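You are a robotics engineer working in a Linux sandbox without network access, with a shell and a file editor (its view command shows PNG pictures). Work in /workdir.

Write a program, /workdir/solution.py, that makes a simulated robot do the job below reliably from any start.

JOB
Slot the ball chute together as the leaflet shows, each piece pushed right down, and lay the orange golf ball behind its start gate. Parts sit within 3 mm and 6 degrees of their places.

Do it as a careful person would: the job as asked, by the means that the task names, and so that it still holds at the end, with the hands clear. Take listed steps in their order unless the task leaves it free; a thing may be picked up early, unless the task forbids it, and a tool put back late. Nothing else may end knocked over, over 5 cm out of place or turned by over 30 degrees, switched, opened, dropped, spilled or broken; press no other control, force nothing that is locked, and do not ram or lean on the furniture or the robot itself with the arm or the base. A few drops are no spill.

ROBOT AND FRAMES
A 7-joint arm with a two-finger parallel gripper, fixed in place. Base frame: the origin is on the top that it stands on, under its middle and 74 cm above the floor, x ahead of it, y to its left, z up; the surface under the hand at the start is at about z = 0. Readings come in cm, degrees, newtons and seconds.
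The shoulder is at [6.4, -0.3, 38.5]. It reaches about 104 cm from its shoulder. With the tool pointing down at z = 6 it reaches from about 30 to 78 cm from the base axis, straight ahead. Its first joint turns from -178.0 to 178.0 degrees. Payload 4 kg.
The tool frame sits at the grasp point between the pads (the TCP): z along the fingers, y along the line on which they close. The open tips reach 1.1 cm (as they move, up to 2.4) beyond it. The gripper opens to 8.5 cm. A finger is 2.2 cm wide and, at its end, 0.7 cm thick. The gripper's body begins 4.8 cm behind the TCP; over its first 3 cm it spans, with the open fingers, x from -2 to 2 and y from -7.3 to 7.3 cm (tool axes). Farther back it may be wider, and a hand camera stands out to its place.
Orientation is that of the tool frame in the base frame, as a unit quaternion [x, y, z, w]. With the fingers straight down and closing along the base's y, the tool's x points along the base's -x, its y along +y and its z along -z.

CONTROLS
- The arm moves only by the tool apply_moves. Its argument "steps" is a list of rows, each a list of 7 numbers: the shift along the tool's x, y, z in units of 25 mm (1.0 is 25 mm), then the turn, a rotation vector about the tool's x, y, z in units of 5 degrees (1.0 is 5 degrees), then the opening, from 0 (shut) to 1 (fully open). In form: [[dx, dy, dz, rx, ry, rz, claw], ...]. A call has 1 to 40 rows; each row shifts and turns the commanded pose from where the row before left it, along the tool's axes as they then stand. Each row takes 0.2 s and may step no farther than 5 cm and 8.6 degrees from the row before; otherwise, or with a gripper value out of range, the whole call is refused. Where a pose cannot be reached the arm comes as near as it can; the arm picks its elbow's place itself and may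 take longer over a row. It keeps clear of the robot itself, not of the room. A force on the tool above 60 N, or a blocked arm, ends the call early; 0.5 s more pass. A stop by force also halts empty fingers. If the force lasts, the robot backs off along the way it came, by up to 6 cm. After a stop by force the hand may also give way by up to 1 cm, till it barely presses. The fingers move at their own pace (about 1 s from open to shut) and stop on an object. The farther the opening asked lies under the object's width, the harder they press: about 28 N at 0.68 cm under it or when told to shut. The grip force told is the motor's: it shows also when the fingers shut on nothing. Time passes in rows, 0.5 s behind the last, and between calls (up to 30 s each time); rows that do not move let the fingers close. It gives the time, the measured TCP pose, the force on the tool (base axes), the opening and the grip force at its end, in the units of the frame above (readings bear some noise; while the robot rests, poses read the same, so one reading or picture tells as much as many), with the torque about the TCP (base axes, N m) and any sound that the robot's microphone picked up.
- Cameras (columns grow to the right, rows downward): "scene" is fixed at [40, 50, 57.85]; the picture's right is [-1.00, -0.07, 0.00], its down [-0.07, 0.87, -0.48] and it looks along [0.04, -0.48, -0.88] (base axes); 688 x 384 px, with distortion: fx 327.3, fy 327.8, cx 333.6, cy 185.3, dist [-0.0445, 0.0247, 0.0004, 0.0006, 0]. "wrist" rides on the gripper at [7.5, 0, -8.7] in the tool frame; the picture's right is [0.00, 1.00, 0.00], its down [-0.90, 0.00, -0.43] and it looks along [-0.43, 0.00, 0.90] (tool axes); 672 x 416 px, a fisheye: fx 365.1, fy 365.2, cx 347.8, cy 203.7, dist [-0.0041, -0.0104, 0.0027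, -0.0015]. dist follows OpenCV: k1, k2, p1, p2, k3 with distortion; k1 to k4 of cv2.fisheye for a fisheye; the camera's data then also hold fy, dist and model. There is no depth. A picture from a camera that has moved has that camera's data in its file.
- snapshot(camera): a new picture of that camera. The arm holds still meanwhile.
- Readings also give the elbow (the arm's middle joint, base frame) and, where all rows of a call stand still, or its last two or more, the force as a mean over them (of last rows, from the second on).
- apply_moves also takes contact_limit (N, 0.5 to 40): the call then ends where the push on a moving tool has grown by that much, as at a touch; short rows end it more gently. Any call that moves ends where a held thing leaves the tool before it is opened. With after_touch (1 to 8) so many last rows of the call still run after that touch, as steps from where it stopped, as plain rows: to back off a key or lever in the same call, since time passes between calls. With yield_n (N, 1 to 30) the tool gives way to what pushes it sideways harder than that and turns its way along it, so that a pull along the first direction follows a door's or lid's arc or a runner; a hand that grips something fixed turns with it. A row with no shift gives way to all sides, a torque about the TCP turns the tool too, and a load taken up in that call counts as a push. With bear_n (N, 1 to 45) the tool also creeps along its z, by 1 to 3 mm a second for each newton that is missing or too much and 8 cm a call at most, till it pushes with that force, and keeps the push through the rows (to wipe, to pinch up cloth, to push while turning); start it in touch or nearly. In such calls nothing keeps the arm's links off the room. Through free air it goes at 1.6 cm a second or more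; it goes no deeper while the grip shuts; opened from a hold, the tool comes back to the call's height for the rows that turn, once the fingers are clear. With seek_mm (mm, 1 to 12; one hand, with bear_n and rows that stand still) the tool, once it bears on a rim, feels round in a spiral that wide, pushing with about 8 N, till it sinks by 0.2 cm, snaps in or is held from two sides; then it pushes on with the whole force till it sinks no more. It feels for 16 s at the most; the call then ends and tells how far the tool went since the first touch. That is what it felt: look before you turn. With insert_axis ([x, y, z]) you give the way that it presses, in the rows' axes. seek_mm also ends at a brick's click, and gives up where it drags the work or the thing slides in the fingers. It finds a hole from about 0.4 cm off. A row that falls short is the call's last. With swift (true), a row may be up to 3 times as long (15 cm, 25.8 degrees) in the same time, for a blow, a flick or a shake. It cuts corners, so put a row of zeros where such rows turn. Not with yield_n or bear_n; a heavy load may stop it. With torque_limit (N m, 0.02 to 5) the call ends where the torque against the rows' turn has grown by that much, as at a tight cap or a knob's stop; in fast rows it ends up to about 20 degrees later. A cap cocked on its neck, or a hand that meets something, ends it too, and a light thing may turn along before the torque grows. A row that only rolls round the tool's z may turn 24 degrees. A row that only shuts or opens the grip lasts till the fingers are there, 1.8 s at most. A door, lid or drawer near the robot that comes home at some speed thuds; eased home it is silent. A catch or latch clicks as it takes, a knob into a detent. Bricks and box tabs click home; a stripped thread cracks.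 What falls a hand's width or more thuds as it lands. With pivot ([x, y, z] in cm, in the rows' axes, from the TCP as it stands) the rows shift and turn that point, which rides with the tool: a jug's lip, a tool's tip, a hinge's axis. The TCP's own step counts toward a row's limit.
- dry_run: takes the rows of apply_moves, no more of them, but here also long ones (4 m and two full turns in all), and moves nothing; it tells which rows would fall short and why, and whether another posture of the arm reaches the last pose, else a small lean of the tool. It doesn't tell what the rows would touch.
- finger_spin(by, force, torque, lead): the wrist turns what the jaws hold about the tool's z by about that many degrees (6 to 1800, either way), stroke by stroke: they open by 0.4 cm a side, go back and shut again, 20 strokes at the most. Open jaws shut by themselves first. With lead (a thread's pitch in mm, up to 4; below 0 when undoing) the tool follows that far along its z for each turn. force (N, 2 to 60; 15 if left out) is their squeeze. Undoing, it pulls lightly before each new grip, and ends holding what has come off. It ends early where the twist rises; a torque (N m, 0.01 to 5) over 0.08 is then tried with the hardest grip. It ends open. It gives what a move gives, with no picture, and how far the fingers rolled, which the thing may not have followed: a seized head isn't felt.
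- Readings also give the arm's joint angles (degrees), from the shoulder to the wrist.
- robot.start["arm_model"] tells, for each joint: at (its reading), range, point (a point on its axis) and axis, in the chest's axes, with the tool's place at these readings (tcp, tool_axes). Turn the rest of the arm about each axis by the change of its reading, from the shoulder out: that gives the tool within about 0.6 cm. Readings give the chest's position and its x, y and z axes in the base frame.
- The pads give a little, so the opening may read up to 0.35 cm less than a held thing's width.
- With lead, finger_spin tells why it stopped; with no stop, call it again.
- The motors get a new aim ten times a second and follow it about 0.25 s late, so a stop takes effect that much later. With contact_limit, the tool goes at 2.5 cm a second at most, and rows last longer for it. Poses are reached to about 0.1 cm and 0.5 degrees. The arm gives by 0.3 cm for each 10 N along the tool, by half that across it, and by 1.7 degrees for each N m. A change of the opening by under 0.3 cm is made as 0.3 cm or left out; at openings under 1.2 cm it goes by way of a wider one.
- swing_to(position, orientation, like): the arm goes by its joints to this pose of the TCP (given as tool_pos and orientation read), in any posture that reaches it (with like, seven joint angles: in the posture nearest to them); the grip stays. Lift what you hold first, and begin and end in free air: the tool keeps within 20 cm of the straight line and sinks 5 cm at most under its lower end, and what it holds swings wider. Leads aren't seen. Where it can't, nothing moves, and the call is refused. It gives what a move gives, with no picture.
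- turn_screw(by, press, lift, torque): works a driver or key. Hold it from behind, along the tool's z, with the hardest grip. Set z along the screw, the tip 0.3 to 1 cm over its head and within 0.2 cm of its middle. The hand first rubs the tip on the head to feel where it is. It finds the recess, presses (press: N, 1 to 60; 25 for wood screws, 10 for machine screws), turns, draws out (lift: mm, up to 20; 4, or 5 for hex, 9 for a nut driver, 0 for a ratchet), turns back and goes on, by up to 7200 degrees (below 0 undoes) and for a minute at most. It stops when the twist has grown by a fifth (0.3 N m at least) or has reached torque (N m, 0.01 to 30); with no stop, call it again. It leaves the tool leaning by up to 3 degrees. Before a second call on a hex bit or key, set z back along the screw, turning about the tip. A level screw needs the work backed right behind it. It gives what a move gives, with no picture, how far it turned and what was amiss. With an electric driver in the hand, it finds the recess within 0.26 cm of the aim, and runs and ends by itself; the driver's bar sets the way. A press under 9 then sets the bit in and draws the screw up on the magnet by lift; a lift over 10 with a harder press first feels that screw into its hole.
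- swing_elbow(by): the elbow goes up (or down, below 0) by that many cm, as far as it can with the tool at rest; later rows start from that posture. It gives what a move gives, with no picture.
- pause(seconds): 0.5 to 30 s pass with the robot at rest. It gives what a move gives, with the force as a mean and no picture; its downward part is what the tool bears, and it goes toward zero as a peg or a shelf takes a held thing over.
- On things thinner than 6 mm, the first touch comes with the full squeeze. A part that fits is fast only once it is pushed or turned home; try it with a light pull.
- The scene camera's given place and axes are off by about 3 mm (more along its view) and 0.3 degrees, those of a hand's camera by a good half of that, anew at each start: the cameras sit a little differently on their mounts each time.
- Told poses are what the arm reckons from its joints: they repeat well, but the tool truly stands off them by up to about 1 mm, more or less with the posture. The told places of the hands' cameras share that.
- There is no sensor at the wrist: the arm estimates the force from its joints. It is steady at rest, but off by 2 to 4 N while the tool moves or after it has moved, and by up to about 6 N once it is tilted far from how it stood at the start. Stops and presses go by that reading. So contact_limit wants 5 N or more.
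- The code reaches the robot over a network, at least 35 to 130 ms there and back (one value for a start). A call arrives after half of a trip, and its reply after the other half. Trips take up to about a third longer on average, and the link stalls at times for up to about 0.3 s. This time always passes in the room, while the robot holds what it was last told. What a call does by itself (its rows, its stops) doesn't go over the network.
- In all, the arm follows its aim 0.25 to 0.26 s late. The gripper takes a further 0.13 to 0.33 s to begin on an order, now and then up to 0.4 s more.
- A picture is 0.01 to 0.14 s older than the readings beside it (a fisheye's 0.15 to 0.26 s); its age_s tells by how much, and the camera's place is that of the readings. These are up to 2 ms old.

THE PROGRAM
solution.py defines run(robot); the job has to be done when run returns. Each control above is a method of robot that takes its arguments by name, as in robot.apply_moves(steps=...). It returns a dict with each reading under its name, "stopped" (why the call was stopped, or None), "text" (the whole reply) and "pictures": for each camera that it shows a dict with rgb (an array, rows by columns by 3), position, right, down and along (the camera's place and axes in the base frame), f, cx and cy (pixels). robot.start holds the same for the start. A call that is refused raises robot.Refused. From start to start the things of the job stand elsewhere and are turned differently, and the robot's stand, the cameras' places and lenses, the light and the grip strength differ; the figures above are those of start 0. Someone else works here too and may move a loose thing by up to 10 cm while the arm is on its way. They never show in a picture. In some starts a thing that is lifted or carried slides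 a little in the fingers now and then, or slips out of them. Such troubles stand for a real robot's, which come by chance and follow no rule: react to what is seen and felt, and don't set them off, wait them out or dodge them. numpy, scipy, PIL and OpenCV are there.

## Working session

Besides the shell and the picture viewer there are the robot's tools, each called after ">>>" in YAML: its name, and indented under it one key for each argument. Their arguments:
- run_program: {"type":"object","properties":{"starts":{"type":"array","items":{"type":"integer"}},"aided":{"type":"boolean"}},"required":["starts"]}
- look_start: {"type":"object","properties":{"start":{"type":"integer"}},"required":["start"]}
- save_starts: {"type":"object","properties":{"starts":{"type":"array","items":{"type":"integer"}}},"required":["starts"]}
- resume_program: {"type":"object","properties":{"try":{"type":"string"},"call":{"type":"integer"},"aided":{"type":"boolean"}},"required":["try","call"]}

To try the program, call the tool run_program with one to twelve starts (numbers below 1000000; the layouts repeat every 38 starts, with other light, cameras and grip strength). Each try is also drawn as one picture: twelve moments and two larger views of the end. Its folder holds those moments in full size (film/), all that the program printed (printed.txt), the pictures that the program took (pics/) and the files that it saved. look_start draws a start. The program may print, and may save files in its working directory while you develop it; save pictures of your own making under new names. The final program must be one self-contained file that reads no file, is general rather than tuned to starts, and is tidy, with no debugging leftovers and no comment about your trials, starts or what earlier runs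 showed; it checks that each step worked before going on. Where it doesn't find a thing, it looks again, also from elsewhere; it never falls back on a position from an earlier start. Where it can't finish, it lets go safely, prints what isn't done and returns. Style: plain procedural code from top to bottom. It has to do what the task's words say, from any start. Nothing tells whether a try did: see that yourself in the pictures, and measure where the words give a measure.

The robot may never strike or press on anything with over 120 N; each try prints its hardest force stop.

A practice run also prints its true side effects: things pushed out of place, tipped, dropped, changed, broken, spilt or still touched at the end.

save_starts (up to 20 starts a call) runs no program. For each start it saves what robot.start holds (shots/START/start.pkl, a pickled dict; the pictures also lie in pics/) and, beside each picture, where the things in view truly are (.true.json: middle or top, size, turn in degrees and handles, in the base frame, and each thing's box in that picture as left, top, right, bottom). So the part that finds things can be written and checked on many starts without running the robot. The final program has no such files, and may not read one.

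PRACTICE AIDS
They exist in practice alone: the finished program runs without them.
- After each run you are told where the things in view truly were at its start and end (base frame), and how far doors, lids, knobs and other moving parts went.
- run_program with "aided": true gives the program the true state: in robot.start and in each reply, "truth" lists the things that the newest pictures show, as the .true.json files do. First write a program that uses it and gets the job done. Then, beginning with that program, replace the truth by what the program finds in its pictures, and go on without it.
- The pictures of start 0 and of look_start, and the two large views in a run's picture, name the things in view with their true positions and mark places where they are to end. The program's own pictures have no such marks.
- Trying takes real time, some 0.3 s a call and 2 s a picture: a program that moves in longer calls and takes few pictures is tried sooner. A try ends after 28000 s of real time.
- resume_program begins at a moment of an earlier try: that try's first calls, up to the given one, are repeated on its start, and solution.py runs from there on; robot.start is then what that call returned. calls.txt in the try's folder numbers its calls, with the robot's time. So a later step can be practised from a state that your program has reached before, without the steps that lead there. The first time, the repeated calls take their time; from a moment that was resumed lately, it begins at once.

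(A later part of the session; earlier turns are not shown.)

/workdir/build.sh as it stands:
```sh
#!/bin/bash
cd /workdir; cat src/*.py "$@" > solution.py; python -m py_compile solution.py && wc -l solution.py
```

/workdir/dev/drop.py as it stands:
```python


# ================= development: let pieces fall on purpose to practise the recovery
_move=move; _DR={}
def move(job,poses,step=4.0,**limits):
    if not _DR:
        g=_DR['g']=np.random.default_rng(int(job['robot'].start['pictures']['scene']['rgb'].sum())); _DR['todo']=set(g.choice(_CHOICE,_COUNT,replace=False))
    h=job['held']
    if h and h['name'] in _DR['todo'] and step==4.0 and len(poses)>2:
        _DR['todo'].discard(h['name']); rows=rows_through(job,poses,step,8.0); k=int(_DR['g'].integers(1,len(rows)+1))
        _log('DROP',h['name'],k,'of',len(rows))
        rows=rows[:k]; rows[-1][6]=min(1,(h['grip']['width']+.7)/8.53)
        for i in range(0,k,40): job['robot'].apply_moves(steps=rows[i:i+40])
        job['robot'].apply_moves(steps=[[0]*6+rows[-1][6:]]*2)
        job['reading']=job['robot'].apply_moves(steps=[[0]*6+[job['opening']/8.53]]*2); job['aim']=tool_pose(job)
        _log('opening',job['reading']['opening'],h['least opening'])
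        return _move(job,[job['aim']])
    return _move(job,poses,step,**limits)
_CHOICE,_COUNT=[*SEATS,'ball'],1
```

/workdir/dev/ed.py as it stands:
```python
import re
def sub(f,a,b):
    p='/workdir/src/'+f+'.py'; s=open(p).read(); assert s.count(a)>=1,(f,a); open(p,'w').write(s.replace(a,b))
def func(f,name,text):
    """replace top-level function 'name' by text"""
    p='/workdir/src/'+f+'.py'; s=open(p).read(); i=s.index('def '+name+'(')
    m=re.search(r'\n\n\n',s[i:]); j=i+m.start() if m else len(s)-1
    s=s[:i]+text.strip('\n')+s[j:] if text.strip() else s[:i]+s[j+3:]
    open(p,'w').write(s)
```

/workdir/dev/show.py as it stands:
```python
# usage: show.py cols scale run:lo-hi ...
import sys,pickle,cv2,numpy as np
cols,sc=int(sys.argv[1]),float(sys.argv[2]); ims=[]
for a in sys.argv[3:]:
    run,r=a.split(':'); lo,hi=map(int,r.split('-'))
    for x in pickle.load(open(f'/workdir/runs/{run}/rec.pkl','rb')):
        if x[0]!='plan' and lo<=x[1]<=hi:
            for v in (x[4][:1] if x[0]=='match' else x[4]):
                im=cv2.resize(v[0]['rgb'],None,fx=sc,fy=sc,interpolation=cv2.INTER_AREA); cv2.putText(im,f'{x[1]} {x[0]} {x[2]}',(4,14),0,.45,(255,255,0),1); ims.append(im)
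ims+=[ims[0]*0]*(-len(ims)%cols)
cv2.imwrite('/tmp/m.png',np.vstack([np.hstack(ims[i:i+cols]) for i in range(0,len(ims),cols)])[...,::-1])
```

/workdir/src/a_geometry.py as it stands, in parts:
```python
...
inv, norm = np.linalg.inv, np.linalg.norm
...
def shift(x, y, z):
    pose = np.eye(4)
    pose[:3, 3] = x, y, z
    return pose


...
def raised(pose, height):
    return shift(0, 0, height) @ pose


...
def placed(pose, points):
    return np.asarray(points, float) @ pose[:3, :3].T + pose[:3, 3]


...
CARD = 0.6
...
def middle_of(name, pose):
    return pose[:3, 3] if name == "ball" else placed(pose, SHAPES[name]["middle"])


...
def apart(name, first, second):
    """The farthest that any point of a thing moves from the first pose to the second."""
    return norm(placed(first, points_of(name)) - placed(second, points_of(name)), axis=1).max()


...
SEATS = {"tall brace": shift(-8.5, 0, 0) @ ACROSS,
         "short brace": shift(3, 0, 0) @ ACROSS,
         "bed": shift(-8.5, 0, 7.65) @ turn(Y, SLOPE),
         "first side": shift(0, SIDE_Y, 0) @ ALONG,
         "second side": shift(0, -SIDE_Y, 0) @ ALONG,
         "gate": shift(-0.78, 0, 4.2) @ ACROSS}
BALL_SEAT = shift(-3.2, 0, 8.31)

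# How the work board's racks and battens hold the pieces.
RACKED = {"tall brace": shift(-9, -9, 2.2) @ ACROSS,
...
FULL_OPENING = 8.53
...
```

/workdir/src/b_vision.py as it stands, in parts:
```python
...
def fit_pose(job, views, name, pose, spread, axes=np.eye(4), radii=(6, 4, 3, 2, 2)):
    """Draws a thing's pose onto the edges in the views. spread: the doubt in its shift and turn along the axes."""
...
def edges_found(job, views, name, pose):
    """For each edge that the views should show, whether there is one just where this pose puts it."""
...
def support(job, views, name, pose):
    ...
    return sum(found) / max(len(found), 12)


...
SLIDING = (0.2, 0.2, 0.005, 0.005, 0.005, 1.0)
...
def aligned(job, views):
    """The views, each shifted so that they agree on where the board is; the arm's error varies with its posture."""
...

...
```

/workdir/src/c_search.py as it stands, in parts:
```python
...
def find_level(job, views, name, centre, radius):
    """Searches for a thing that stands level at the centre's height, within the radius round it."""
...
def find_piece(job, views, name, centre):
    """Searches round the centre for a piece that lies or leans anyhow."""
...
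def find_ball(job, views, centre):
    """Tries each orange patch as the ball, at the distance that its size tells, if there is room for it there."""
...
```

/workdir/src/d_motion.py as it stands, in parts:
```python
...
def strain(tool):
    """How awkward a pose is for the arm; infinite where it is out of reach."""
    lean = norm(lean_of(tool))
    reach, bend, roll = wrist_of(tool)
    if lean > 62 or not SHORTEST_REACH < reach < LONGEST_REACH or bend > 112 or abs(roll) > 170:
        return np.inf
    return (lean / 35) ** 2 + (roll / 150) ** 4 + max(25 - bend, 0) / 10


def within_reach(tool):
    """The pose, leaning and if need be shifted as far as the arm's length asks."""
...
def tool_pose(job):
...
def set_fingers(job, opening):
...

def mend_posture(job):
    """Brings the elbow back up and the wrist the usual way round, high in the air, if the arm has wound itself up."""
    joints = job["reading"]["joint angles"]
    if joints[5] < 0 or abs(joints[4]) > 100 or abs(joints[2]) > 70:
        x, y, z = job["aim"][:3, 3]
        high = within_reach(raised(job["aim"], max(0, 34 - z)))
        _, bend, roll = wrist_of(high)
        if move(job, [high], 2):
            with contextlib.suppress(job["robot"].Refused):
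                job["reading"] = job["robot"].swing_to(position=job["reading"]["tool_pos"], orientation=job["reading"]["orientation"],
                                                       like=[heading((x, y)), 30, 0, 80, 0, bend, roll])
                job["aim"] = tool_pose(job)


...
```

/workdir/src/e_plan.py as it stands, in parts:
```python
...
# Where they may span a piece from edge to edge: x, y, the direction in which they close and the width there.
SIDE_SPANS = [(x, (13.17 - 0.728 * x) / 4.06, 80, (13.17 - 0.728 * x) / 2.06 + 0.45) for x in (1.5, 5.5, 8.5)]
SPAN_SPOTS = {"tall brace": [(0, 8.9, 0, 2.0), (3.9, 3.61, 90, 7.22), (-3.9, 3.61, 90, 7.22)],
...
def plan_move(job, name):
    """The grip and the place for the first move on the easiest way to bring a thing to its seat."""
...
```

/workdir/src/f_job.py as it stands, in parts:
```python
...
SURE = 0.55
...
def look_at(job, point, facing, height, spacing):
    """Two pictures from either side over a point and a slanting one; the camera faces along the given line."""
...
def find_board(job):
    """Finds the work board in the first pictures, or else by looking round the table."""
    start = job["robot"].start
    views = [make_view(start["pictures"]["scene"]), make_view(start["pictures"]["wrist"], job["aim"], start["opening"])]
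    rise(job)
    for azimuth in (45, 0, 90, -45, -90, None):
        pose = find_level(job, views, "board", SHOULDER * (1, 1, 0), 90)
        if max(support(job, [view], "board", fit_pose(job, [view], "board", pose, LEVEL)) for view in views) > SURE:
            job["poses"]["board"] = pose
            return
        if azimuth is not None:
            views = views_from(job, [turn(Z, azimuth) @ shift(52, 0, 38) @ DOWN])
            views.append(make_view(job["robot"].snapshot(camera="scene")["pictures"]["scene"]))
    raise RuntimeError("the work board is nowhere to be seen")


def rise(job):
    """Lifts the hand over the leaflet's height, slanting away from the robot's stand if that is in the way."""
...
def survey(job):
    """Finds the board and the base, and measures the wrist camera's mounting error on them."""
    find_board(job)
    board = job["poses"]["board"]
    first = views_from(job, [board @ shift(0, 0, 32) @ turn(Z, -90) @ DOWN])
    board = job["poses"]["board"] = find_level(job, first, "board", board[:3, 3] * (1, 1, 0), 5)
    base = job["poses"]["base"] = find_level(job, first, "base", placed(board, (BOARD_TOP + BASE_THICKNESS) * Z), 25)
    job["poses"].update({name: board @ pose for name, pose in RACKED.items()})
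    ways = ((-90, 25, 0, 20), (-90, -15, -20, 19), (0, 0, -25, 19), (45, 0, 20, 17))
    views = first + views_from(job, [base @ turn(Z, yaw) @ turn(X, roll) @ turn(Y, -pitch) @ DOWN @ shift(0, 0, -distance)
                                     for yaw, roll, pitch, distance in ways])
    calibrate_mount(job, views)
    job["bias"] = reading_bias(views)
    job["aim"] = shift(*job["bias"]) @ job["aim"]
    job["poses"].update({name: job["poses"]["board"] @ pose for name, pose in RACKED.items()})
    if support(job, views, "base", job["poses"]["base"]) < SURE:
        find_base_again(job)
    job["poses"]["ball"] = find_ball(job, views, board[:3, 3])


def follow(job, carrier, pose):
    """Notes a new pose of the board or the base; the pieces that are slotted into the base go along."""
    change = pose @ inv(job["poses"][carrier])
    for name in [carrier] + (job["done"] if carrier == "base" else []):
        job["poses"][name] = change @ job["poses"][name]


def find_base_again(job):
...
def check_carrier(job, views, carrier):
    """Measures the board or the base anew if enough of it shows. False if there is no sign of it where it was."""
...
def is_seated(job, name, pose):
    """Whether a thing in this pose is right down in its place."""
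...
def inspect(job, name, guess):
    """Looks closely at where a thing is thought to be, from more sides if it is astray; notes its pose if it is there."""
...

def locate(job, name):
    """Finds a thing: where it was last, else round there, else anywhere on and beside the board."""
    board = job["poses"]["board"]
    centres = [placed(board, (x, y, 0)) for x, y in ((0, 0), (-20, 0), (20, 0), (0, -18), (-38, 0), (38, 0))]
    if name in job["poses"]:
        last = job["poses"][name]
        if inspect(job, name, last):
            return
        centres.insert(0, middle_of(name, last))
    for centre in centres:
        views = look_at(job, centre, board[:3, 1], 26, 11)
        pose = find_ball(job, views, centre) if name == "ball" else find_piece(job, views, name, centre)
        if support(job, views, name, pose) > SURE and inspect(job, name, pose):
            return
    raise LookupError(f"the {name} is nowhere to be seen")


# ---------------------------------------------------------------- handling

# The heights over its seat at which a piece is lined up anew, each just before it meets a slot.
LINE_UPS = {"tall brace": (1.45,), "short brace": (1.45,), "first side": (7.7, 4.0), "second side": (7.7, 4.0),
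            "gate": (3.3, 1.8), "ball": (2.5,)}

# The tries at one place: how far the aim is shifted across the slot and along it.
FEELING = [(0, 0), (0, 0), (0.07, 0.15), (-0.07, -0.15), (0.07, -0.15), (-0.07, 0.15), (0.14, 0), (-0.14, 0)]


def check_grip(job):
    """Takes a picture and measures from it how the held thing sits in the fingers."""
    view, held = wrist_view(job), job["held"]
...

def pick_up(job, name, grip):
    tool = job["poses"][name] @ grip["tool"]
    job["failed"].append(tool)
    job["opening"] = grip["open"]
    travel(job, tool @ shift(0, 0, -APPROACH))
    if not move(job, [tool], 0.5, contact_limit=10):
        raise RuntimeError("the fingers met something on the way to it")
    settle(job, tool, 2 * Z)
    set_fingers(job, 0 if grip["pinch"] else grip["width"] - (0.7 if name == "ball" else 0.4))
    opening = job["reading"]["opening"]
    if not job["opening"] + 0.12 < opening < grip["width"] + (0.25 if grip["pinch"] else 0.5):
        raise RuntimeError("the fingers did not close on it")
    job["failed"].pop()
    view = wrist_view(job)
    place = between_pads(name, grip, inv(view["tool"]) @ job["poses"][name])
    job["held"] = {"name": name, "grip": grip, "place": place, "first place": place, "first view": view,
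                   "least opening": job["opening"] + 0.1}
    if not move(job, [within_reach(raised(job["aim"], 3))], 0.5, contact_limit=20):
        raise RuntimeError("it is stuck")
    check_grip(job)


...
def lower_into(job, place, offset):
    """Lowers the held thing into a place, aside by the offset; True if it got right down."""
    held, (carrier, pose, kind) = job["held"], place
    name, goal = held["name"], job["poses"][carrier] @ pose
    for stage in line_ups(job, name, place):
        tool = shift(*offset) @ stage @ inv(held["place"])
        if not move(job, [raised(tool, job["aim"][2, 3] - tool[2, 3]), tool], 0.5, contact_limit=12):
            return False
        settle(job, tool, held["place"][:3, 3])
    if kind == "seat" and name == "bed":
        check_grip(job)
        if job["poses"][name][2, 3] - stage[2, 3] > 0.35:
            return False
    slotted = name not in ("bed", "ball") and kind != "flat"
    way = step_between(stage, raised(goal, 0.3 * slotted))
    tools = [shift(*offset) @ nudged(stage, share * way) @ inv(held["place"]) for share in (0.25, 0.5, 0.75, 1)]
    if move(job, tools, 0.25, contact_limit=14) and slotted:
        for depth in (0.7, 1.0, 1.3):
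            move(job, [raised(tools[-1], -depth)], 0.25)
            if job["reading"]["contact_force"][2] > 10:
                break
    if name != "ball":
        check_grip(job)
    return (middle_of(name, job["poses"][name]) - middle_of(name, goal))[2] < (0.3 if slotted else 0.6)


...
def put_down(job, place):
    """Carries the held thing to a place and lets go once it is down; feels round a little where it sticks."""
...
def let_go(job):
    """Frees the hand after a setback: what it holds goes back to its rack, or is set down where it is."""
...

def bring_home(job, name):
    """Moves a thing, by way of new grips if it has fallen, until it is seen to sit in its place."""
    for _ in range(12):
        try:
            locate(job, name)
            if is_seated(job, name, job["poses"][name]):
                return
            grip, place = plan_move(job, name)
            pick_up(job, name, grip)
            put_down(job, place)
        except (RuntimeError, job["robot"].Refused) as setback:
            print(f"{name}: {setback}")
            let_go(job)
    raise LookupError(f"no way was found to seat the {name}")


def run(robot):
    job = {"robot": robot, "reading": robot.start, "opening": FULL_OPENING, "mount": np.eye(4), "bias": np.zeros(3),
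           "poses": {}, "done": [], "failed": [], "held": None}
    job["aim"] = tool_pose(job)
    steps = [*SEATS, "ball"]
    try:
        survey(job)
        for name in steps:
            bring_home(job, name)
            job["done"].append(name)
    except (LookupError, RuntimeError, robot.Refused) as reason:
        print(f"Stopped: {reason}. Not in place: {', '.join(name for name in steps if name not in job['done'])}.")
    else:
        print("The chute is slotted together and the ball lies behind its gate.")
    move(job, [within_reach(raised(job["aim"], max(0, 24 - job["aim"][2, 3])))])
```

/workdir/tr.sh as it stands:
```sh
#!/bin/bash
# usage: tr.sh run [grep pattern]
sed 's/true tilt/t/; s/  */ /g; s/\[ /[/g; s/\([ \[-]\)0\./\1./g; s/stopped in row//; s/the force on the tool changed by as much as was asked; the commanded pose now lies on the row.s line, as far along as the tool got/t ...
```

View /tmp/m.png

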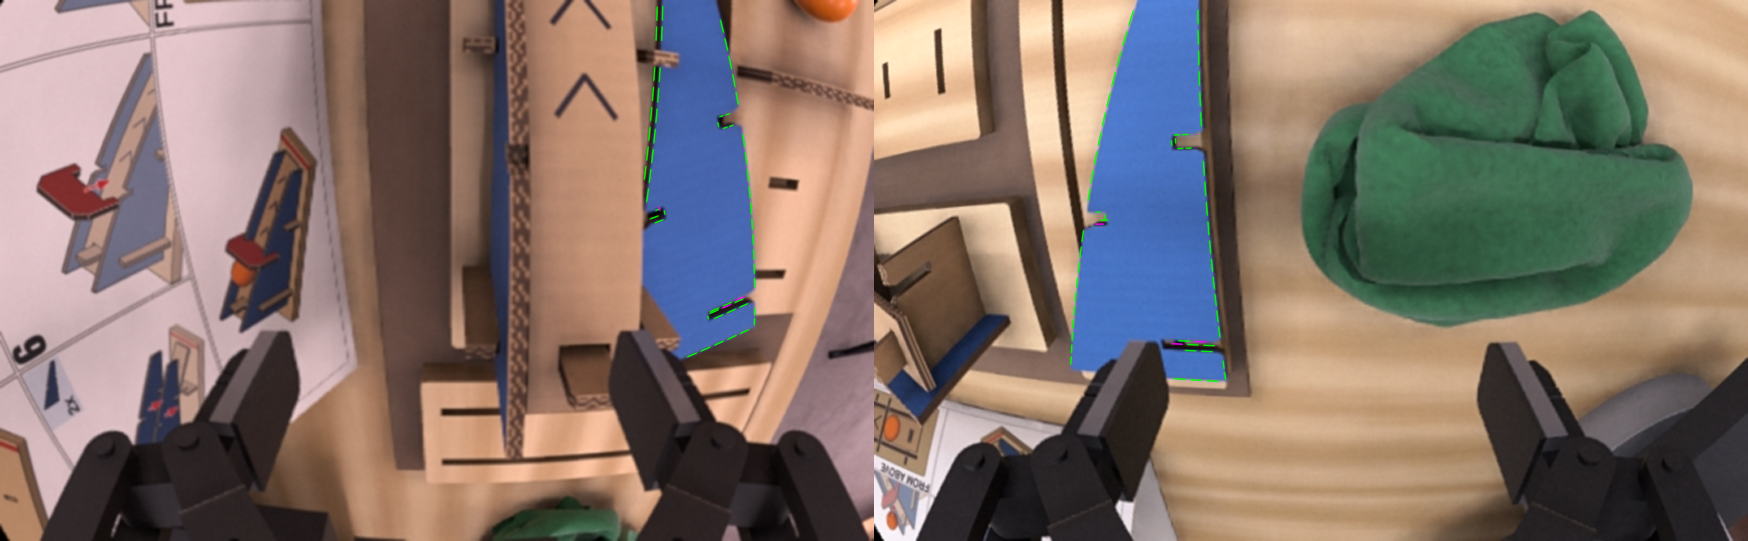

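```bash
cd /workdir && python - <<'EOF'
import sys; sys.path.insert(0,'dev')
from ed import *
sub('d_motion','''bend > 112 or abs(roll) > 170:
        return np.inf
    return (lean / 35) ** 2 + (roll / 150) ** 4 + max(25 - bend, 0) / 10''','''bend > 107 or abs(roll) > 168:
        return np.inf
    return (lean / 35) ** 2 + (roll / 150) ** 4 + max(25 - bend, bend - 95, 0) / 10 + max(34 - reach, 0) / 3''')
sub('e_plan','/ 2.06 + 0.45)','/ 2.06 + 0.3)')
func('f_job','follow','''
def follow(job, carrier, pose):
    """Notes a new pose of the board or the base; the things that it carries go along."""
    change = pose @ inv(job["poses"][carrier])
    for name in ["base"] + job["done"] if carrier == "base" else job["poses"]:
        job["poses"][name] = change @ job["poses"][name]
''')
func('f_job','find_base_again','''
def find_carriers_again(job):
    """Searches anew for the board and the base, in case they have been moved."""
    views = look_at(job, job["poses"]["base"][:3, 3], job["poses"]["board"][:3, 1], 30, 8)
    for carrier in ("board", "base"):
        old = job["poses"][carrier]
        old_support = support(job, views, carrier, old)
        new = find_level({**job, "poses": {"board": job["poses"]["board"]}}, views, carrier, old[:3, 3], 20)
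        follow(job, carrier, new)
        if apart(carrier, old, new) < 0.3 or support(job, views, carrier, new) < max(old_support, SURE):
            follow(job, carrier, old)
''')
sub('f_job','''    if support(job, views, "base", job["poses"]["base"]) < SURE:
        find_base_again(job)
    job["poses"]["ball"] = find_ball(job, views, board[:3, 3])''','''    job["poses"]["ball"] = find_ball(job, views, board[:3, 3])
    if support(job, views, "base", job["poses"]["base"]) < SURE:
        find_carriers_again(job)''')
sub('f_job','find_base_again','find_carriers_again')
func('f_job','locate','''
def locate(job, name):
    """Finds a thing: where it was last, else round there, else anywhere on and beside the board."""
    last = job["poses"].get(name)
    if last is not None and inspect(job, name, last):
        return
    find_carriers_again(job)
    board = job["poses"]["board"]
    centres = [placed(board, (x, y, 0)) for x, y in ((0, 0), (-20, 0), (20, 0), (0, -18), (-38, 0), (38, 0))]
    for centre in centres if last is None else [middle_of(name, last)] + centres:
        views = aligned(job, look_at(job, centre, board[:3, 1], 26, 11))
        pose = find_ball(job, views, centre) if name == "ball" else find_piece(job, views, name, centre)
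        if support(job, views, name, pose) > SURE and inspect(job, name, pose):
            return
    raise LookupError(f"the {name} is nowhere to be seen")


def review(job):
    """Looks the chute over, and strikes off the steps whose pieces have plainly left their places."""
    base = job["poses"]["base"]
    views = aligned(job, look_at(job, placed(base, -3 * X), base[:3, 0], 20, 13))
    if not check_carrier(job, views, "base"):
        find_carriers_again(job)
        return
    for name in list(job["done"]):
        found = edges_found(job, views, name, fit_pose(job, views, name, job["poses"][name], SLIDING))
        if len(found) > 40 and np.mean(found) < 0.4:
            job["done"].remove(name)
''')
sub('f_job','''def pick_up(job, name, grip):''','''def close_fingers(job, name, grip):
    """Pinches faces with full force, but takes edges gently and by feel. True if the thing is between the pads."""
    if grip["pinch"]:
        set_fingers(job, 0)
        return 0.25 < job["reading"]["opening"] < CARD + 0.25
    for squeeze in (0.7,) if name == "ball" else (0.4, 0.7, 1.0):
        set_fingers(job, grip["width"] - squeeze)
        if job["reading"]["opening"] > job["opening"] + 0.22:
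            return job["reading"]["opening"] < grip["width"] + 0.6
    return False


def pick_up(job, name, grip):''')
sub('f_job','''    set_fingers(job, 0 if grip["pinch"] else grip["width"] - (0.7 if name == "ball" else 0.4))
    opening = job["reading"]["opening"]
    if not job["opening"] + 0.12 < opening < grip["width"] + (0.25 if grip["pinch"] else 0.5):
''','''    if not close_fingers(job, name, grip):
''')
sub('f_job','[raised(tool, job["aim"][2, 3] - tool[2, 3]), tool]','[raised(tool, max(job["aim"][2, 3] - tool[2, 3], 0)), tool]')
func('f_job','bring_home','''
def assemble(job):
    """Takes the steps in the leaflet's order. A step is done only when its thing is seen to sit in its place."""
    upset = False
    for _ in range(36):
        if len(job["done"]) == len(STEPS):
            return
        name = next(name for name in STEPS if name not in job["done"])
        try:
            locate(job, name)
            if upset and job["done"]:
                review(job)
            upset = False
            if is_seated(job, name, job["poses"][name]):
                job["done"].append(name)
            elif all(earlier in job["done"] for earlier in STEPS[:STEPS.index(name)]):
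                grip, place = plan_move(job, name)
                pick_up(job, name, grip)
                put_down(job, place)
        except (RuntimeError, job["robot"].Refused) as setback:
            print(f"{name}: {setback}")
            upset = True
            let_go(job)
''')
func('f_job','run','''
def run(robot):
    job = {"robot": robot, "reading": robot.start, "opening": FULL_OPENING, "mount": np.eye(4), "bias": np.zeros(3),
           "poses": {}, "done": [], "failed": [], "held": None}
    job["aim"] = tool_pose(job)
    try:
        survey(job)
        assemble(job)
    except (LookupError, RuntimeError, robot.Refused) as reason:
        print(f"Stopped: {reason}.")
    rise(job, 24)
    undone = [name for name in STEPS if name not in job["done"]]
    if undone:
        print(f"Not in place: {', '.join(undone)}.")
    else:
        print("The chute is slotted together and the ball lies behind its gate.")
''')
func('f_job','rise','')
sub('d_motion','''def mend_posture(job):''','''def rise(job, height):
    """Lifts the hand to at least this height, slanting away from the robot's stand if that is in the way."""
    for slant in (0, 0.7, 1.5):
        lift = height - job["aim"][2, 3]
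        if lift < 0.5 or move(job, [within_reach(shift(slant * lift, 0, lift) @ job["aim"])], 2):
            return


def mend_posture(job):''')
sub('f_job','    rise(job)\n','    rise(job, 32)\n')
sub('a_geometry','BALL_SEAT = shift(-3.2, 0, 8.31)\n','BALL_SEAT = shift(-3.2, 0, 8.31)\nSTEPS = [*SEATS, "ball"]\n')
EOF
./build.sh dev/trace.py dev/drop.py; tail -c 600 src/f_job.py
```

```text
1472 solution.py
 {"robot": robot, "reading": robot.start, "opening": FULL_OPENING, "mount": np.eye(4), "bias": np.zeros(3),
           "poses": {}, "done": [], "failed": [], "held": None}
    job["aim"] = tool_pose(job)
    try:
        survey(job)
        assemble(job)
    except (LookupError, RuntimeError, robot.Refused) as reason:
        print(f"Stopped: {reason}.")
    rise(job, 24)
    undone = [name for name in STEPS if name not in job["done"]]
    if undone:
        print(f"Not in place: {', '.join(undone)}.")
    else:
        print("The chute is slotted together and the ball lies behind its gate.")
```

>>> run_program:
  starts: [47,60,64,82,83,84,85,86]
  aided: true

```text
start 47: the program ran to its end; ended at 577 s after 496 calls; force stops 0; side effects: none; picture: runs/023_start47/film.png
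truly, at the start (base frame, cm): tall brace middle [40.0, 42.0, 6.8], turned -180.0 degrees; short brace middle [40.0, 48.0, 3.2], turned -180.0 degrees; chute bed middle [31.0, 72.5, 2.3], turned 0.0 degrees; chute side middle [31.0, 27.5, 6.3], turned 0.0 degrees; chute side middle [31.0, 32.5, 6.3], turned 0.0 degrees; start gate middle [40.0, 54.0, 3.9], turned -180.0 degrees; orange golf ball middle [40.0, 60.0, 4.0], turned 90.0 degrees; green long-sleeved shirt middle [31.9, 9.9, 2.6], its own corners (two of the hem, then the upper outer ends) [[36.5, 10.5, 0.3], [37.0, 6.1, 0.1], [29.4, 3.8, 1.6], [24.0, 13.5, 0.4]], the middle of its top edge [28.6, 0.1, 0.2], 17% lying open; chute work board middle [31.0, 51.0, 1.3], turned 90.0 degrees
truly, at the end (base frame, cm): tall brace middle [25.6, 42.6, 7.1], turned -180.0 degrees; short brace middle [25.5, 54.1, 3.4], turned -180.0 degrees; chute bed middle [25.6, 51.6, 6.8], turned 90.0 degrees; chute side middle [28.4, 51.3, 7.7], turned 90.0 degrees; chute side middle [22.7, 51.3, 7.7], turned 90.0 degrees; start gate middle [25.6, 55.3, 7.8], turned -179.0 degrees; orange golf ball middle [40.0, 60.1, 4.0], turned 90.0 degrees; red t-shirt middle [34.8, 93.0, 2.2], its own corners (two of the hem, then the upper outer ends) [[39.8, 95.4, 0.3], [34.4, 92.4, 0.2], [31.5, 99.2, 0.1], [39.2, 81.5, 0.1]], the middle of its top edge [30.2, 89.5, 0.2], 22% lying open; folded t-shirt middle [8.8, 90.0, 3.1], turned 91.0 degrees; folded t-shirt middle [8.9, 90.8, 1.0], turned 89.0 degrees; chute base middle [25.5, 51.1, 1.5], turned 90.0 degrees
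gate: it slipped out of the fingers
Stopped: the gate is nowhere to be seen.
Not in place: gate, ball.

start 60: the program ran to its end; ended at 804 s after 664 calls; force stops 0; side effects: none; picture: runs/023_start60/film.png
truly, at the start (base frame, cm): tall brace middle [40.0, 37.0, 6.8], turned -180.0 degrees; short brace middle [40.0, 43.0, 3.2], turned -180.0 degrees; chute bed middle [31.0, 67.5, 2.3], turned 0.0 degrees; chute side middle [31.0, 22.5, 6.3], turned 0.0 degrees; chute side middle [31.0, 27.5, 6.3], turned 0.0 degrees; start gate middle [40.0, 49.0, 3.9], turned -180.0 degrees; orange golf ball middle [40.0, 55.0, 4.0], turned 90.0 degrees; ball chute leaflet middle [4.2, 50.4, 13.3], turned 91.0 degrees; chute base middle [25.5, 46.0, 1.5], turned 90.0 degrees
truly, at the end (base frame, cm): tall brace middle [25.5, 37.5, 7.0], turned -180.0 degrees; short brace middle [25.5, 49.0, 3.4], turned -180.0 degrees; chute bed middle [25.5, 46.4, 6.8], turned 90.0 degrees; chute side middle [28.3, 46.3, 7.7], turned 90.0 degrees; chute side middle [22.6, 46.3, 7.7], turned 90.0 degrees; start gate middle [25.5, 45.3, 9.5], turned -180.0 degrees; orange golf ball middle [25.5, 43.0, 10.6], turned 140.0 degrees; chute work board middle [31.0, 46.0, 1.3], turned 90.0 degrees; chute base middle [25.5, 46.0, 1.5], turned 90.0 degrees; ball chute leaflet middle [4.2, 50.4, 13.3], turned 91.0 degrees; green long-sleeved shirt middle [31.9, 4.9, 2.6], its own corners (two of the hem, then the upper outer ends) [[36.5, 5.5, 0.3], [37.0, 1.1, 0.1], [29.4, -1.2, 1.6], [24.0, 8.5, 0.4]], the middle of its top edge [28.6, -4.9, 0.2], 17% lying open
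second side: it slipped out of the fingers
second side: the arm can't get there
The chute is slotted together and the ball lies behind its gate.

start 64: the program ran to its end; ended at 784 s after 657 calls; force stops 0; side effects: none; picture: runs/023_start64/film.png
truly, at the start (base frame, cm): tall brace middle [61.5, 12.0, 6.8], turned 135.0 degrees; short brace middle [65.8, 16.2, 3.2], turned 135.0 degrees; chute bed middle [76.7, 39.9, 2.3], turned -45.0 degrees; chute side middle [44.9, 8.1, 6.3], turned -45.0 degrees; chute side middle [48.4, 11.7, 6.3], turned -45.0 degrees; start gate middle [70.0, 20.5, 3.9], turned 135.0 degrees; orange golf ball middle [74.3, 24.7, 4.0], turned 45.0 degrees; chute work board middle [61.5, 24.7, 1.3], turned 45.0 degrees; chute base middle [57.6, 28.6, 1.5], turned 45.0 degrees; ball chute leaflet middle [43.4, 47.7, 13.3], turned 43.0 degrees; green long-sleeved shirt middle [33.1, -5.0, 2.6], its own corners (two of the hem, then the upper outer ends) [[36.8, -7.8, 0.3], [34.0, -11.3, 0.1], [27.0, -7.5, 1.6], [30.1, 3.2, 0.4]], the middle of its top edge [23.8, -9.5, 0.2], 17% lying open
truly, at the end (base frame, cm): tall brace middle [51.6, 22.6, 7.0], turned 135.0 degrees; short brace middle [59.8, 30.7, 3.3], turned 135.0 degrees; chute bed middle [58.0, 29.0, 6.8], turned 45.0 degrees; chute side middle [59.9, 26.8, 7.7], turned 45.0 degrees; chute side middle [55.9, 30.9, 7.7], turned 45.0 degrees; start gate middle [57.2, 28.2, 9.6], turned 135.0 degrees; orange golf ball middle [55.5, 26.6, 10.6], turned 180.0 degrees; chute work board middle [61.5, 24.7, 1.3], turned 45.0 degrees; chute base middle [57.7, 28.6, 1.5], turned 45.0 degrees; ball chute leaflet middle [43.4, 47.7, 13.3],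 turned 43.0 degrees; green long-sleeved shirt middle [33.1, -5.0, 2.6], its own corners (two of the hem, then the upper outer ends) [[36.8, -7.8, 0.3], [34.0, -11.3, 0.1], [27.0, -7.5, 1.6], [30.1, 3.2, 0.4]], the middle of its top edge [23.8, -9.5, 0.2], 17% lying open
second side: it slipped out of the fingers
The chute is slotted together and the ball lies behind its gate.

start 82: the program ran to its end; ended at 592 s after 535 calls; force stops 0; side effects: none; picture: runs/023_start82/film.png
truly, at the start (base frame, cm): tall brace middle [54.4, 4.9, 6.8], turned 135.0 degrees; short brace middle [58.7, 9.2, 3.2], turned 135.0 degrees; chute bed middle [69.7, 32.9, 2.3], turned -45.0 degrees; chute side middle [37.8, 1.1, 6.3], turned -45.0 degrees; chute side middle [41.4, 4.6, 6.3], turned -45.0 degrees; start gate middle [62.9, 13.4, 3.9], turned 135.0 degrees; orange golf ball middle [67.2, 17.7, 4.0], turned 45.0 degrees; ball chute leaflet middle [31.0, 34.6, 13.3], turned 39.0 degrees
truly, at the end (base frame, cm): tall brace middle [44.6, 15.5, 7.0], turned 135.0 degrees; short brace middle [52.7, 23.7, 3.4], turned 135.0 degrees; chute bed middle [50.9, 21.9, 6.8], turned 45.0 degrees; chute side middle [52.8, 19.8, 7.7], turned 45.0 degrees; chute side middle [48.7, 23.8, 7.7], turned 45.0 degrees; start gate middle [50.1, 21.1, 9.6], turned 135.0 degrees; orange golf ball middle [48.4, 19.5, 10.6], turned 94.0 degrees; chute work board middle [54.5, 17.7, 1.3], turned 45.0 degrees; chute base middle [50.6, 21.6, 1.5], turned 45.0 degrees; ball chute leaflet middle [31.0, 34.6, 13.3], turned 39.0 degrees; green long-sleeved shirt middle [26.0, -12.0, 2.6], its own corners (two of the hem, then the upper outer ends) [[29.7, -14.9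, 0.3], [26.9, -18.3, 0.1], [19.9, -14.6, 1.6], [23.0, -3.9, 0.4]], the middle of its top edge [16.7, -16.6, 0.2], 17% lying open
second side: it slipped out of the fingers
The chute is slotted together and the ball lies behind its gate.

start 83: the program ran to its end; ended at 584 s after 479 calls; force stops 0; side effects: none; picture: runs/023_start83/film.png
truly, at the start (base frame, cm): tall brace middle [54.4, 4.9, 6.8], turned 135.0 degrees; short brace middle [58.7, 9.2, 3.2], turned 135.0 degrees; chute bed middle [69.7, 32.9, 2.3], turned -45.0 degrees; chute side middle [37.8, 1.1, 6.3], turned -45.0 degrees; chute side middle [41.4, 4.6, 6.3], turned -45.0 degrees; start gate middle [62.9, 13.4, 3.9], turned 135.0 degrees; orange golf ball middle [67.2, 17.7, 4.0], turned 45.0 degrees; green long-sleeved shirt middle [26.0, -12.0, 2.6], its own corners (two of the hem, then the upper outer ends) [[29.7, -14.9, 0.3], [26.9, -18.3, 0.1], [19.9, -14.6, 1.6], [23.0, -3.9, 0.4]], the middle of its top edge [16.7, -16.6, 0.2], 17% lying open
truly, at the end (base frame, cm): tall brace middle [44.5, 15.4, 7.0], turned -45.0 degrees; short brace middle [52.6, 23.6, 3.3], turned 135.0 degrees; chute bed middle [50.8, 21.7, 6.8], turned 45.0 degrees; chute side middle [52.7, 19.6, 7.7], turned 45.0 degrees; chute side middle [48.7, 23.7, 7.7], turned 45.0 degrees; start gate middle [50.0, 21.0, 9.5], turned 135.0 degrees; orange golf ball middle [48.4, 19.3, 10.6], turned 100.0 degrees; chute work board middle [54.4, 17.7, 1.3], turned 45.0 degrees; chute base middle [50.5, 21.5, 1.5], turned 45.0 degrees; ball chute leaflet middle [34.6, 39.9, 13.3], turned 42.0 degrees; green long-sleeved shirt middle [26.0, -12.0, 2.6], its own corners (two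 of the hem, then the upper outer ends) [[29.7, -14.9, 0.3], [26.9, -18.3, 0.1], [19.9, -14.6, 1.6], [23.0, -3.9, 0.4]], the middle of its top edge [16.7, -16.6, 0.2], 17% lying open
The chute is slotted together and the ball lies behind its gate.

start 84: the program ran to its end; ended at 523 s after 436 calls; force stops 0; side effects: none; picture: runs/023_start84/film.png
truly, at the start (base frame, cm): tall brace middle [35.0, 42.0, 6.8], turned -180.0 degrees; short brace middle [35.0, 48.0, 3.2], turned 180.0 degrees; chute bed middle [26.0, 72.5, 2.3], turned 0.0 degrees; chute side middle [26.0, 27.5, 6.3], turned 0.0 degrees; chute side middle [26.0, 32.5, 6.3], turned 0.0 degrees; start gate middle [35.0, 54.0, 3.9], turned 180.0 degrees; orange golf ball middle [35.0, 60.0, 4.0], turned 90.0 degrees; ball chute leaflet middle [-2.7, 46.3, 13.3], turned 88.0 degrees; chute base middle [20.5, 51.0, 1.5], turned 90.0 degrees; chute work board middle [26.0, 51.0, 1.3], turned 90.0 degrees
truly, at the end (base frame, cm): tall brace middle [20.6, 42.5, 7.0], turned -180.0 degrees; short brace middle [20.6, 54.0, 3.4], turned -180.0 degrees; chute bed middle [20.4, 51.4, 6.8], turned 91.0 degrees; chute side middle [23.4, 51.3, 7.7], turned 90.0 degrees; chute side middle [17.7, 51.3, 7.7], turned 90.0 degrees; start gate middle [20.6, 50.3, 9.6], turned -180.0 degrees; orange golf ball middle [20.9, 48.0, 10.6], turned 121.0 degrees; chute work board middle [26.0, 51.0, 1.3], turned 90.0 degrees; chute base middle [20.5, 51.1, 1.5], turned 90.0 degrees; ball chute leaflet middle [-2.7, 46.3, 13.3], turned 88.0 degrees; green long-sleeved shirt middle [26.9, 9.9, 2.6], its own corners (two of the hem, then the upper outer ends) [[31.5, 10.5, 0.3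], [32.0, 6.1, 0.1], [24.4, 3.8, 1.6], [19.0, 13.5, 0.4]], the middle of its top edge [23.6, 0.1, 0.2], 17% lying open
ball: it slipped out of the fingers
The chute is slotted together and the ball lies behind its gate.

start 85: the program ran to its end; ended at 291 s after 233 calls; force stops 0; side effects: none; picture: runs/023_start85/film.png
truly, at the start (base frame, cm): tall brace middle [40.0, 42.0, 6.8], turned -180.0 degrees; short brace middle [40.0, 48.0, 3.2], turned 180.0 degrees; chute bed middle [31.0, 72.5, 2.3], turned 0.0 degrees; chute side middle [31.0, 27.5, 6.3], turned 0.0 degrees; chute side middle [31.0, 32.5, 6.3], turned 0.0 degrees; start gate middle [40.0, 54.0, 3.9], turned 180.0 degrees; orange golf ball middle [40.0, 60.0, 4.0], turned 90.0 degrees; chute work board middle [31.0, 51.0, 1.3], turned 90.0 degrees; chute base middle [25.5, 51.0, 1.5], turned 90.0 degrees; ball chute leaflet middle [3.1, 48.5, 13.3], turned 87.0 degrees; green long-sleeved shirt middle [31.9, 9.9, 2.6], its own corners (two of the hem, then the upper outer ends) [[36.5, 10.5, 0.3], [37.0, 6.1, 0.1], [29.4, 3.8, 1.6], [24.0, 13.5, 0.4]], the middle of its top edge [28.6, 0.1, 0.2], 17% lying open
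truly, at the end (base frame, cm): tall brace middle [25.4, 42.4, 7.0], turned 180.0 degrees; short brace middle [25.4, 53.9, 3.4], turned 180.0 degrees; chute bed middle [30.2, 68.9, 3.0], turned 20.0 degrees; chute side middle [31.0, 27.5, 6.3], turned 0.0 degrees; chute side middle [31.0, 32.5, 6.3], turned 0.0 degrees; start gate middle [40.0, 54.0, 3.9], turned 180.0 degrees; orange golf ball middle [40.0, 60.0, 4.0], turned 90.0 degrees; ball chute leaflet middle [3.1, 48.5, 13.3], turned 87.0 degrees; chute base middle [25.5, 50.9, 1.5], turned 90.0 degrees; chute work board middle [31.0, 51.0, 1.3], turned 90.0 degrees
bed: it slipped out of the fingers
Stopped: the hand can't get hold of the bed where it lies.
Not in place: bed, first side, second side, gate, ball.

start 86: the program ran to its end; ended at 708 s after 573 calls; force stops 0; side effects: none; picture: runs/023_start86/film.png
truly, at the start (base frame, cm): tall brace middle [40.0, 32.0, 6.8], turned -180.0 degrees; short brace middle [40.0, 38.0, 3.2], turned -180.0 degrees; chute bed middle [31.0, 62.5, 2.3], turned 0.0 degrees; chute side middle [31.0, 17.5, 6.3], turned 0.0 degrees; chute side middle [31.0, 22.5, 6.3], turned 0.0 degrees; start gate middle [40.0, 44.0, 3.9], turned -180.0 degrees; orange golf ball middle [40.0, 50.0, 4.0], turned 90.0 degrees; chute base middle [25.5, 41.0, 1.5], turned 90.0 degrees; chute work board middle [31.0, 41.0, 1.3], turned 90.0 degrees; ball chute leaflet middle [0.2, 43.7, 13.3], turned 96.0 degrees
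truly, at the end (base frame, cm): tall brace middle [25.5, 32.5, 7.1], turned -180.0 degrees; short brace middle [25.5, 44.0, 3.4], turned -180.0 degrees; chute bed middle [25.6, 41.5, 6.8], turned 90.0 degrees; chute side middle [28.4, 41.2, 7.7], turned 90.0 degrees; chute side middle [22.7, 41.2, 7.7], turned 90.0 degrees; start gate middle [39.8, 44.0, 4.5], turned -180.0 degrees; orange golf ball middle [40.0, 50.0, 4.0], turned 90.0 degrees; red t-shirt middle [34.8, 83.0, 2.2], its own corners (two of the hem, then the upper outer ends) [[39.8, 85.4, 0.3], [34.4, 82.4, 0.2], [31.5, 89.2, 0.1], [39.2, 71.5, 0.1]], the middle of its top edge [30.2, 79.5, 0.2], 22% lying open; folded t-shirt middle [8.9, 80.0, 3.1], turned 91.0 degrees; folded t-shirt middle [8.9, 80.8, 1.0], turned 89.0 degrees
bed: it slipped out of the fingers
gate: it slipped out of the fingers
Stopped: the gate is nowhere to be seen.
Not in place: gate, ball.
```

```bash
cd /workdir && ./tr.sh 023_start86 'DROP|gate|STOP|HEARD|fingers' 190 | tail -18 | cut -d' ' -f1,3-;  ./tr.sh 023_start47 'DROP|gate|STOP' 190 | tail -11 | cut -d' ' -f1,3-; ./tr.sh 023_start85 'DROP|bed|STOP' 190 | tail -4 | cut -d' ' -f1,3-; ./tr.sh 023_start60 'DRY' 250
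```

```text
345 fingers 0 .63 21.9 [-.1, 1.7, -.1] [26.5, 42.9, -3.0, 121.9, -13.0, 33.8, -16.8]
399 inspect gate True .9 moved [.04 -.14 .12 -.41 -.15 -.21] ERR [-.13 .06 -.19] t 0 yaw -180.0
399 PLAN gate pinch [.00 5.00 -.00 90.00 .00 .00] seat [-.78 .00 4.20 69.28 -69.28 -69.28] wrist [55.76 40.23 -52.29] [44.75 30.77 -63.75] 0s
404 fingers 0 .63 22.3 [-.9, 1.6, 1.8] [53.2, 57.6, 1.9, 82.6, -2.5, 40.1, -50.2]
409 grip gate .94 [-.00 .00 -.00 .00 -.00 .00] .63 ERR [-.13 .03 -.21] t 0 yaw -180.0
410 DROP gate 3 of 10
414 LETGO RuntimeError: it slipped out of the fingers
429 inspect gate False .37 moved [1.05 1.83 .09 .33 .06 1.37] ERR [-.25 -1.13 13.08] t 8 yaw -180.0
453 find_piece gate .55 [2.59 -1.79 5.88 86.28 89.96 -55.99] ERR [2.46 7.18 1.25] t 8 yaw -180.0 4s
465 find_piece gate .64 [-13.43 13.96 7.52 -42.55 37.39 77.18] ERR [-19.34 23.06 2.70] t 8 yaw -180.0 4s
477 inspect gate False .14 moved [-.13 .01 -.15 -.98 -.07 .25] ERR [-19.36 22.81 2.69] t 8 yaw -180.0
489 find_piece gate .63 [-33.57 15.00 6.35 20.69 152.95 -80.22] ERR [-35.85 25.50 -.50] t 8 yaw -180.0 4s
500 inspect gate False .28 moved [1.28 .30 -3.94 27.88 -8.79 2.14] ERR [-36.85 27.78 .79] t 8 yaw -180.0
512 find_piece gate .53 [42.24 10.57 5.59 2.94 126.90 -121.95] ERR [39.42 19.59 -1.84] t 8 yaw -180.0 4s
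524 find_piece gate .31 [-7.49 -20.74 5.89 -68.70 -55.26 -61.88] ERR [-7.69 -11.72 .70] t 8 yaw -180.0 4s
536 find_piece gate .42 [-42.15 -3.01 7.20 38.41 -112.50 96.87] ERR [-47.01 6.25 .44] t 8 yaw -180.0 4s
548 find_piece gate .6 [73.47 6.78 2.08 156.09 -45.67 -51.60] ERR [69.17 13.23 -1.56] t 8 yaw -180.0 4s
572 inspect gate False .41 moved [.02 -.05 .12 -.46 .19 .05] ERR [69.15 13.27 -1.66] t 8 yaw -180.0
351 inspect gate False .46 moved [.08 .00 .34 .33 .61 -.64] ERR [-3.29 -.13 7.91] t 110 yaw -179.0
375 find_piece gate .61 [3.28 14.31 7.67 -57.88 .67 -4.58] ERR [-.71 10.40 -2.69] t 110 yaw -179.0 4s
387 inspect gate False .4 moved [.05 -.12 -.08 -1.77 -.30 .54] ERR [-.70 10.20 -2.68] t 110 yaw -179.0
399 find_piece gate .52 [10.27 16.86 2.37 2.90 79.76 160.29] ERR [6.10 9.67 -3.23] t 110 yaw -179.0 4s
411 find_piece gate .45 [-33.01 17.11 4.37 96.29 -94.24 47.81] ERR [-40.07 11.62 -3.50] t 110 yaw -179.0 4s
423 find_piece gate .55 [36.73 6.53 8.25 11.31 145.76 -94.82] ERR [33.03 2.26 -2.27] t 110 yaw -179.0 4s
435 inspect gate False .41 moved [.31 2.02 -.74 5.05 .23 3.97] ERR [33.25 3.51 -3.89] t 110 yaw -179.0
447 find_piece gate .47 [11.98 -20.68 6.10 -84.17 3.21 3.41] ERR [7.60 -25.83 -4.68] t 110 yaw -179.0 5s
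459 find_piece gate .42 [-43.98 -3.60 6.93 7.94 132.14 -117.79] ERR [-47.86 -8.72 -3.84] t 110 yaw -179.0 4s
471 find_piece gate .62 [66.87 7.94 6.37 -36.11 19.11 -120.08] ERR [64.70 .87 -2.86] t 110 yaw -179.0 4s
495 inspect gate False .49 moved [1.38 -.50 -1.08 4.23 2.43 11.86] ERR [63.46 .54 -3.07] t 110 yaw -179.0
154 DROP bed 6 of 20
173 inspect bed False .39 moved [3.43 -3.24 5.54 21.94 35.20 19.51] ERR [.95 -.72 14.42] t 35 yaw 20.0
197 find_piece bed .92 [14.62 9.60 2.45 -32.45 17.50 -68.43] ERR [.00 .06 .06] t 35 yaw 20.0 6s
221 inspect bed True .93 moved [-.02 .02 -.04 .30 -.04 -.01] ERR [-.00 .07 .02] t 35 yaw 20.0
349 413 DRY row 8, 11 (row 8: joint 6 at its end (1 is at the shoulder); short by .4 cm and 1.0 degrees; no clear posture reaches the last pose from here; it does with the tool turned by [14.0, -6.0, -2.0] degre
350 413 DRY row 8, 9, 10, 11, 12, 13, 14 (row 8: joint 6, 7 at its end (1 is at the shoulder); short by .3 cm and 3.0 degrees; no clear posture reaches the last pose from here; it does with the tool turned by [1
```

```bash
cd /workdir && ./tr.sh 023_start86 '.' 190 | awk '$1>=120 && $1<=290' | grep -v settle | cut -d' ' -f1,3- | head -24; python dev/show.py 3 0.75 023_start86:453-453 023_start47:375-375 023_start85:197-197
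```

```text
133 inspect short brace True .88 moved [.04 .05 .10 .01 -.08 .22] SEAT [-.05 -.01 -.10] [-.10 .00 -.14] ERR [-.18 .03 -.19] t 0 yaw -180.0
145 inspect bed True .97 moved [.08 .01 .03 -.10 .04 .01] ERR [-.06 .11 -.02] t 0 yaw .0
145 PLAN bed span [6.00 .00 1.28 180.00 .00 .00] seat [-8.50 .00 7.65 .00 20.00 .00] wrist [66.18 56.50 -70.76] [52.74 55.74 15.67] 5s
152 fingers 4.1 4.47 8.3 [.2, 2.1, .4] [73.6, 71.4, 7.1, 52.0, -8.0, 57.3, -66.9]
157 grip bed .85 [.02 .06 .00 1.23 -.11 -.26] 4.47 ERR [-.10 .09 -.02] t 0 yaw .0
159 STOP  5: the held thing left the tool; the commanded pose is now the measured one [-.2, 1.5, -.6] [72.4, 56.3, 5.4, 57.7, -4.9, 66.3, -57.8]
159 HEARD thud
159 LETGO RuntimeError: it slipped out of the fingers
174 inspect bed False .15 moved [-.07 -.01 .39 .87 .17 .19] ERR [-2.02 .02 14.78] t 0 yaw .0
198 find_piece bed .96 [21.48 9.54 2.38 .31 -.33 -89.90] ERR [-.07 .08 .04] t 0 yaw .0 6s
210 inspect bed True .97 moved [-.00 .03 -.07 -.12 -.05 .06] ERR [-.04 .08 -.02] t 0 yaw .0
222 PLAN bed span [6.00 .00 1.28 180.00 .00 .00] seat [-8.50 .00 7.65 .00 20.00 .00] wrist [65.92 55.54 -70.72] [52.78 55.81 15.59] 4s
229 fingers 4.1 4.47 8.6 [-1.6, 1.1, 1.1] [73.4, 71.0, 6.3, 53.0, -7.3, 56.2, -66.7]
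234 grip bed .83 [-.02 .06 -.09 1.10 -.26 -.07] 4.47 ERR [-.18 .10 -.10] t 0 yaw .0
238 grip bed .96 [-.00 .00 .01 -.23 -.05 .02] 4.47 ERR [-.11 .01 -.10] t 1 yaw 90.0
238 carrier base True 1.0 [.00 .00 .00 -.00 .00 .00] ERR [-.07 .09 -.05] t 0 yaw 90.0
246 grip bed .98 [-.00 -.00 -.00 .25 -.11 -.03] 4.47 ERR [-.09 .01 -.11] t 1 yaw 90.0
249 grip bed 1.0 [.00 -.00 .00 .07 -.13 -.03] 4.47 ERR [-.04 .04 -.09] t 20 yaw 90.0
249 lower bed [-.00 .00 .00] miss [.04 -.05 .04] [.6, .8, .1]
265 inspect bed True .91 moved [-.01 .13 -.18 .28 -.32 -.23] SEAT [.05 .08 -.08] [.54 -.16 -.64] ERR [-.09 .13 -.11] t 20 yaw 90.0
277 inspect first side True .92 moved [-.05 -.01 -.02 -.42 .13 -.19] ERR [-.02 .03 -.05] t 0 yaw .0
277 PLAN first side pinch [-3.36 8.96 -.00 89.75 -7.85 -7.85] seat [.00 2.85 .00 90.00 .00 .00] wrist [35.24 23.84 -25.26] [46.09 41.08 16.97] 0s
286 fingers 0 .63 22.3 [-.2, .9, -.2] [39.7, 39.8, -.6, 124.9, -14.1, 24.2, -26.5]
```

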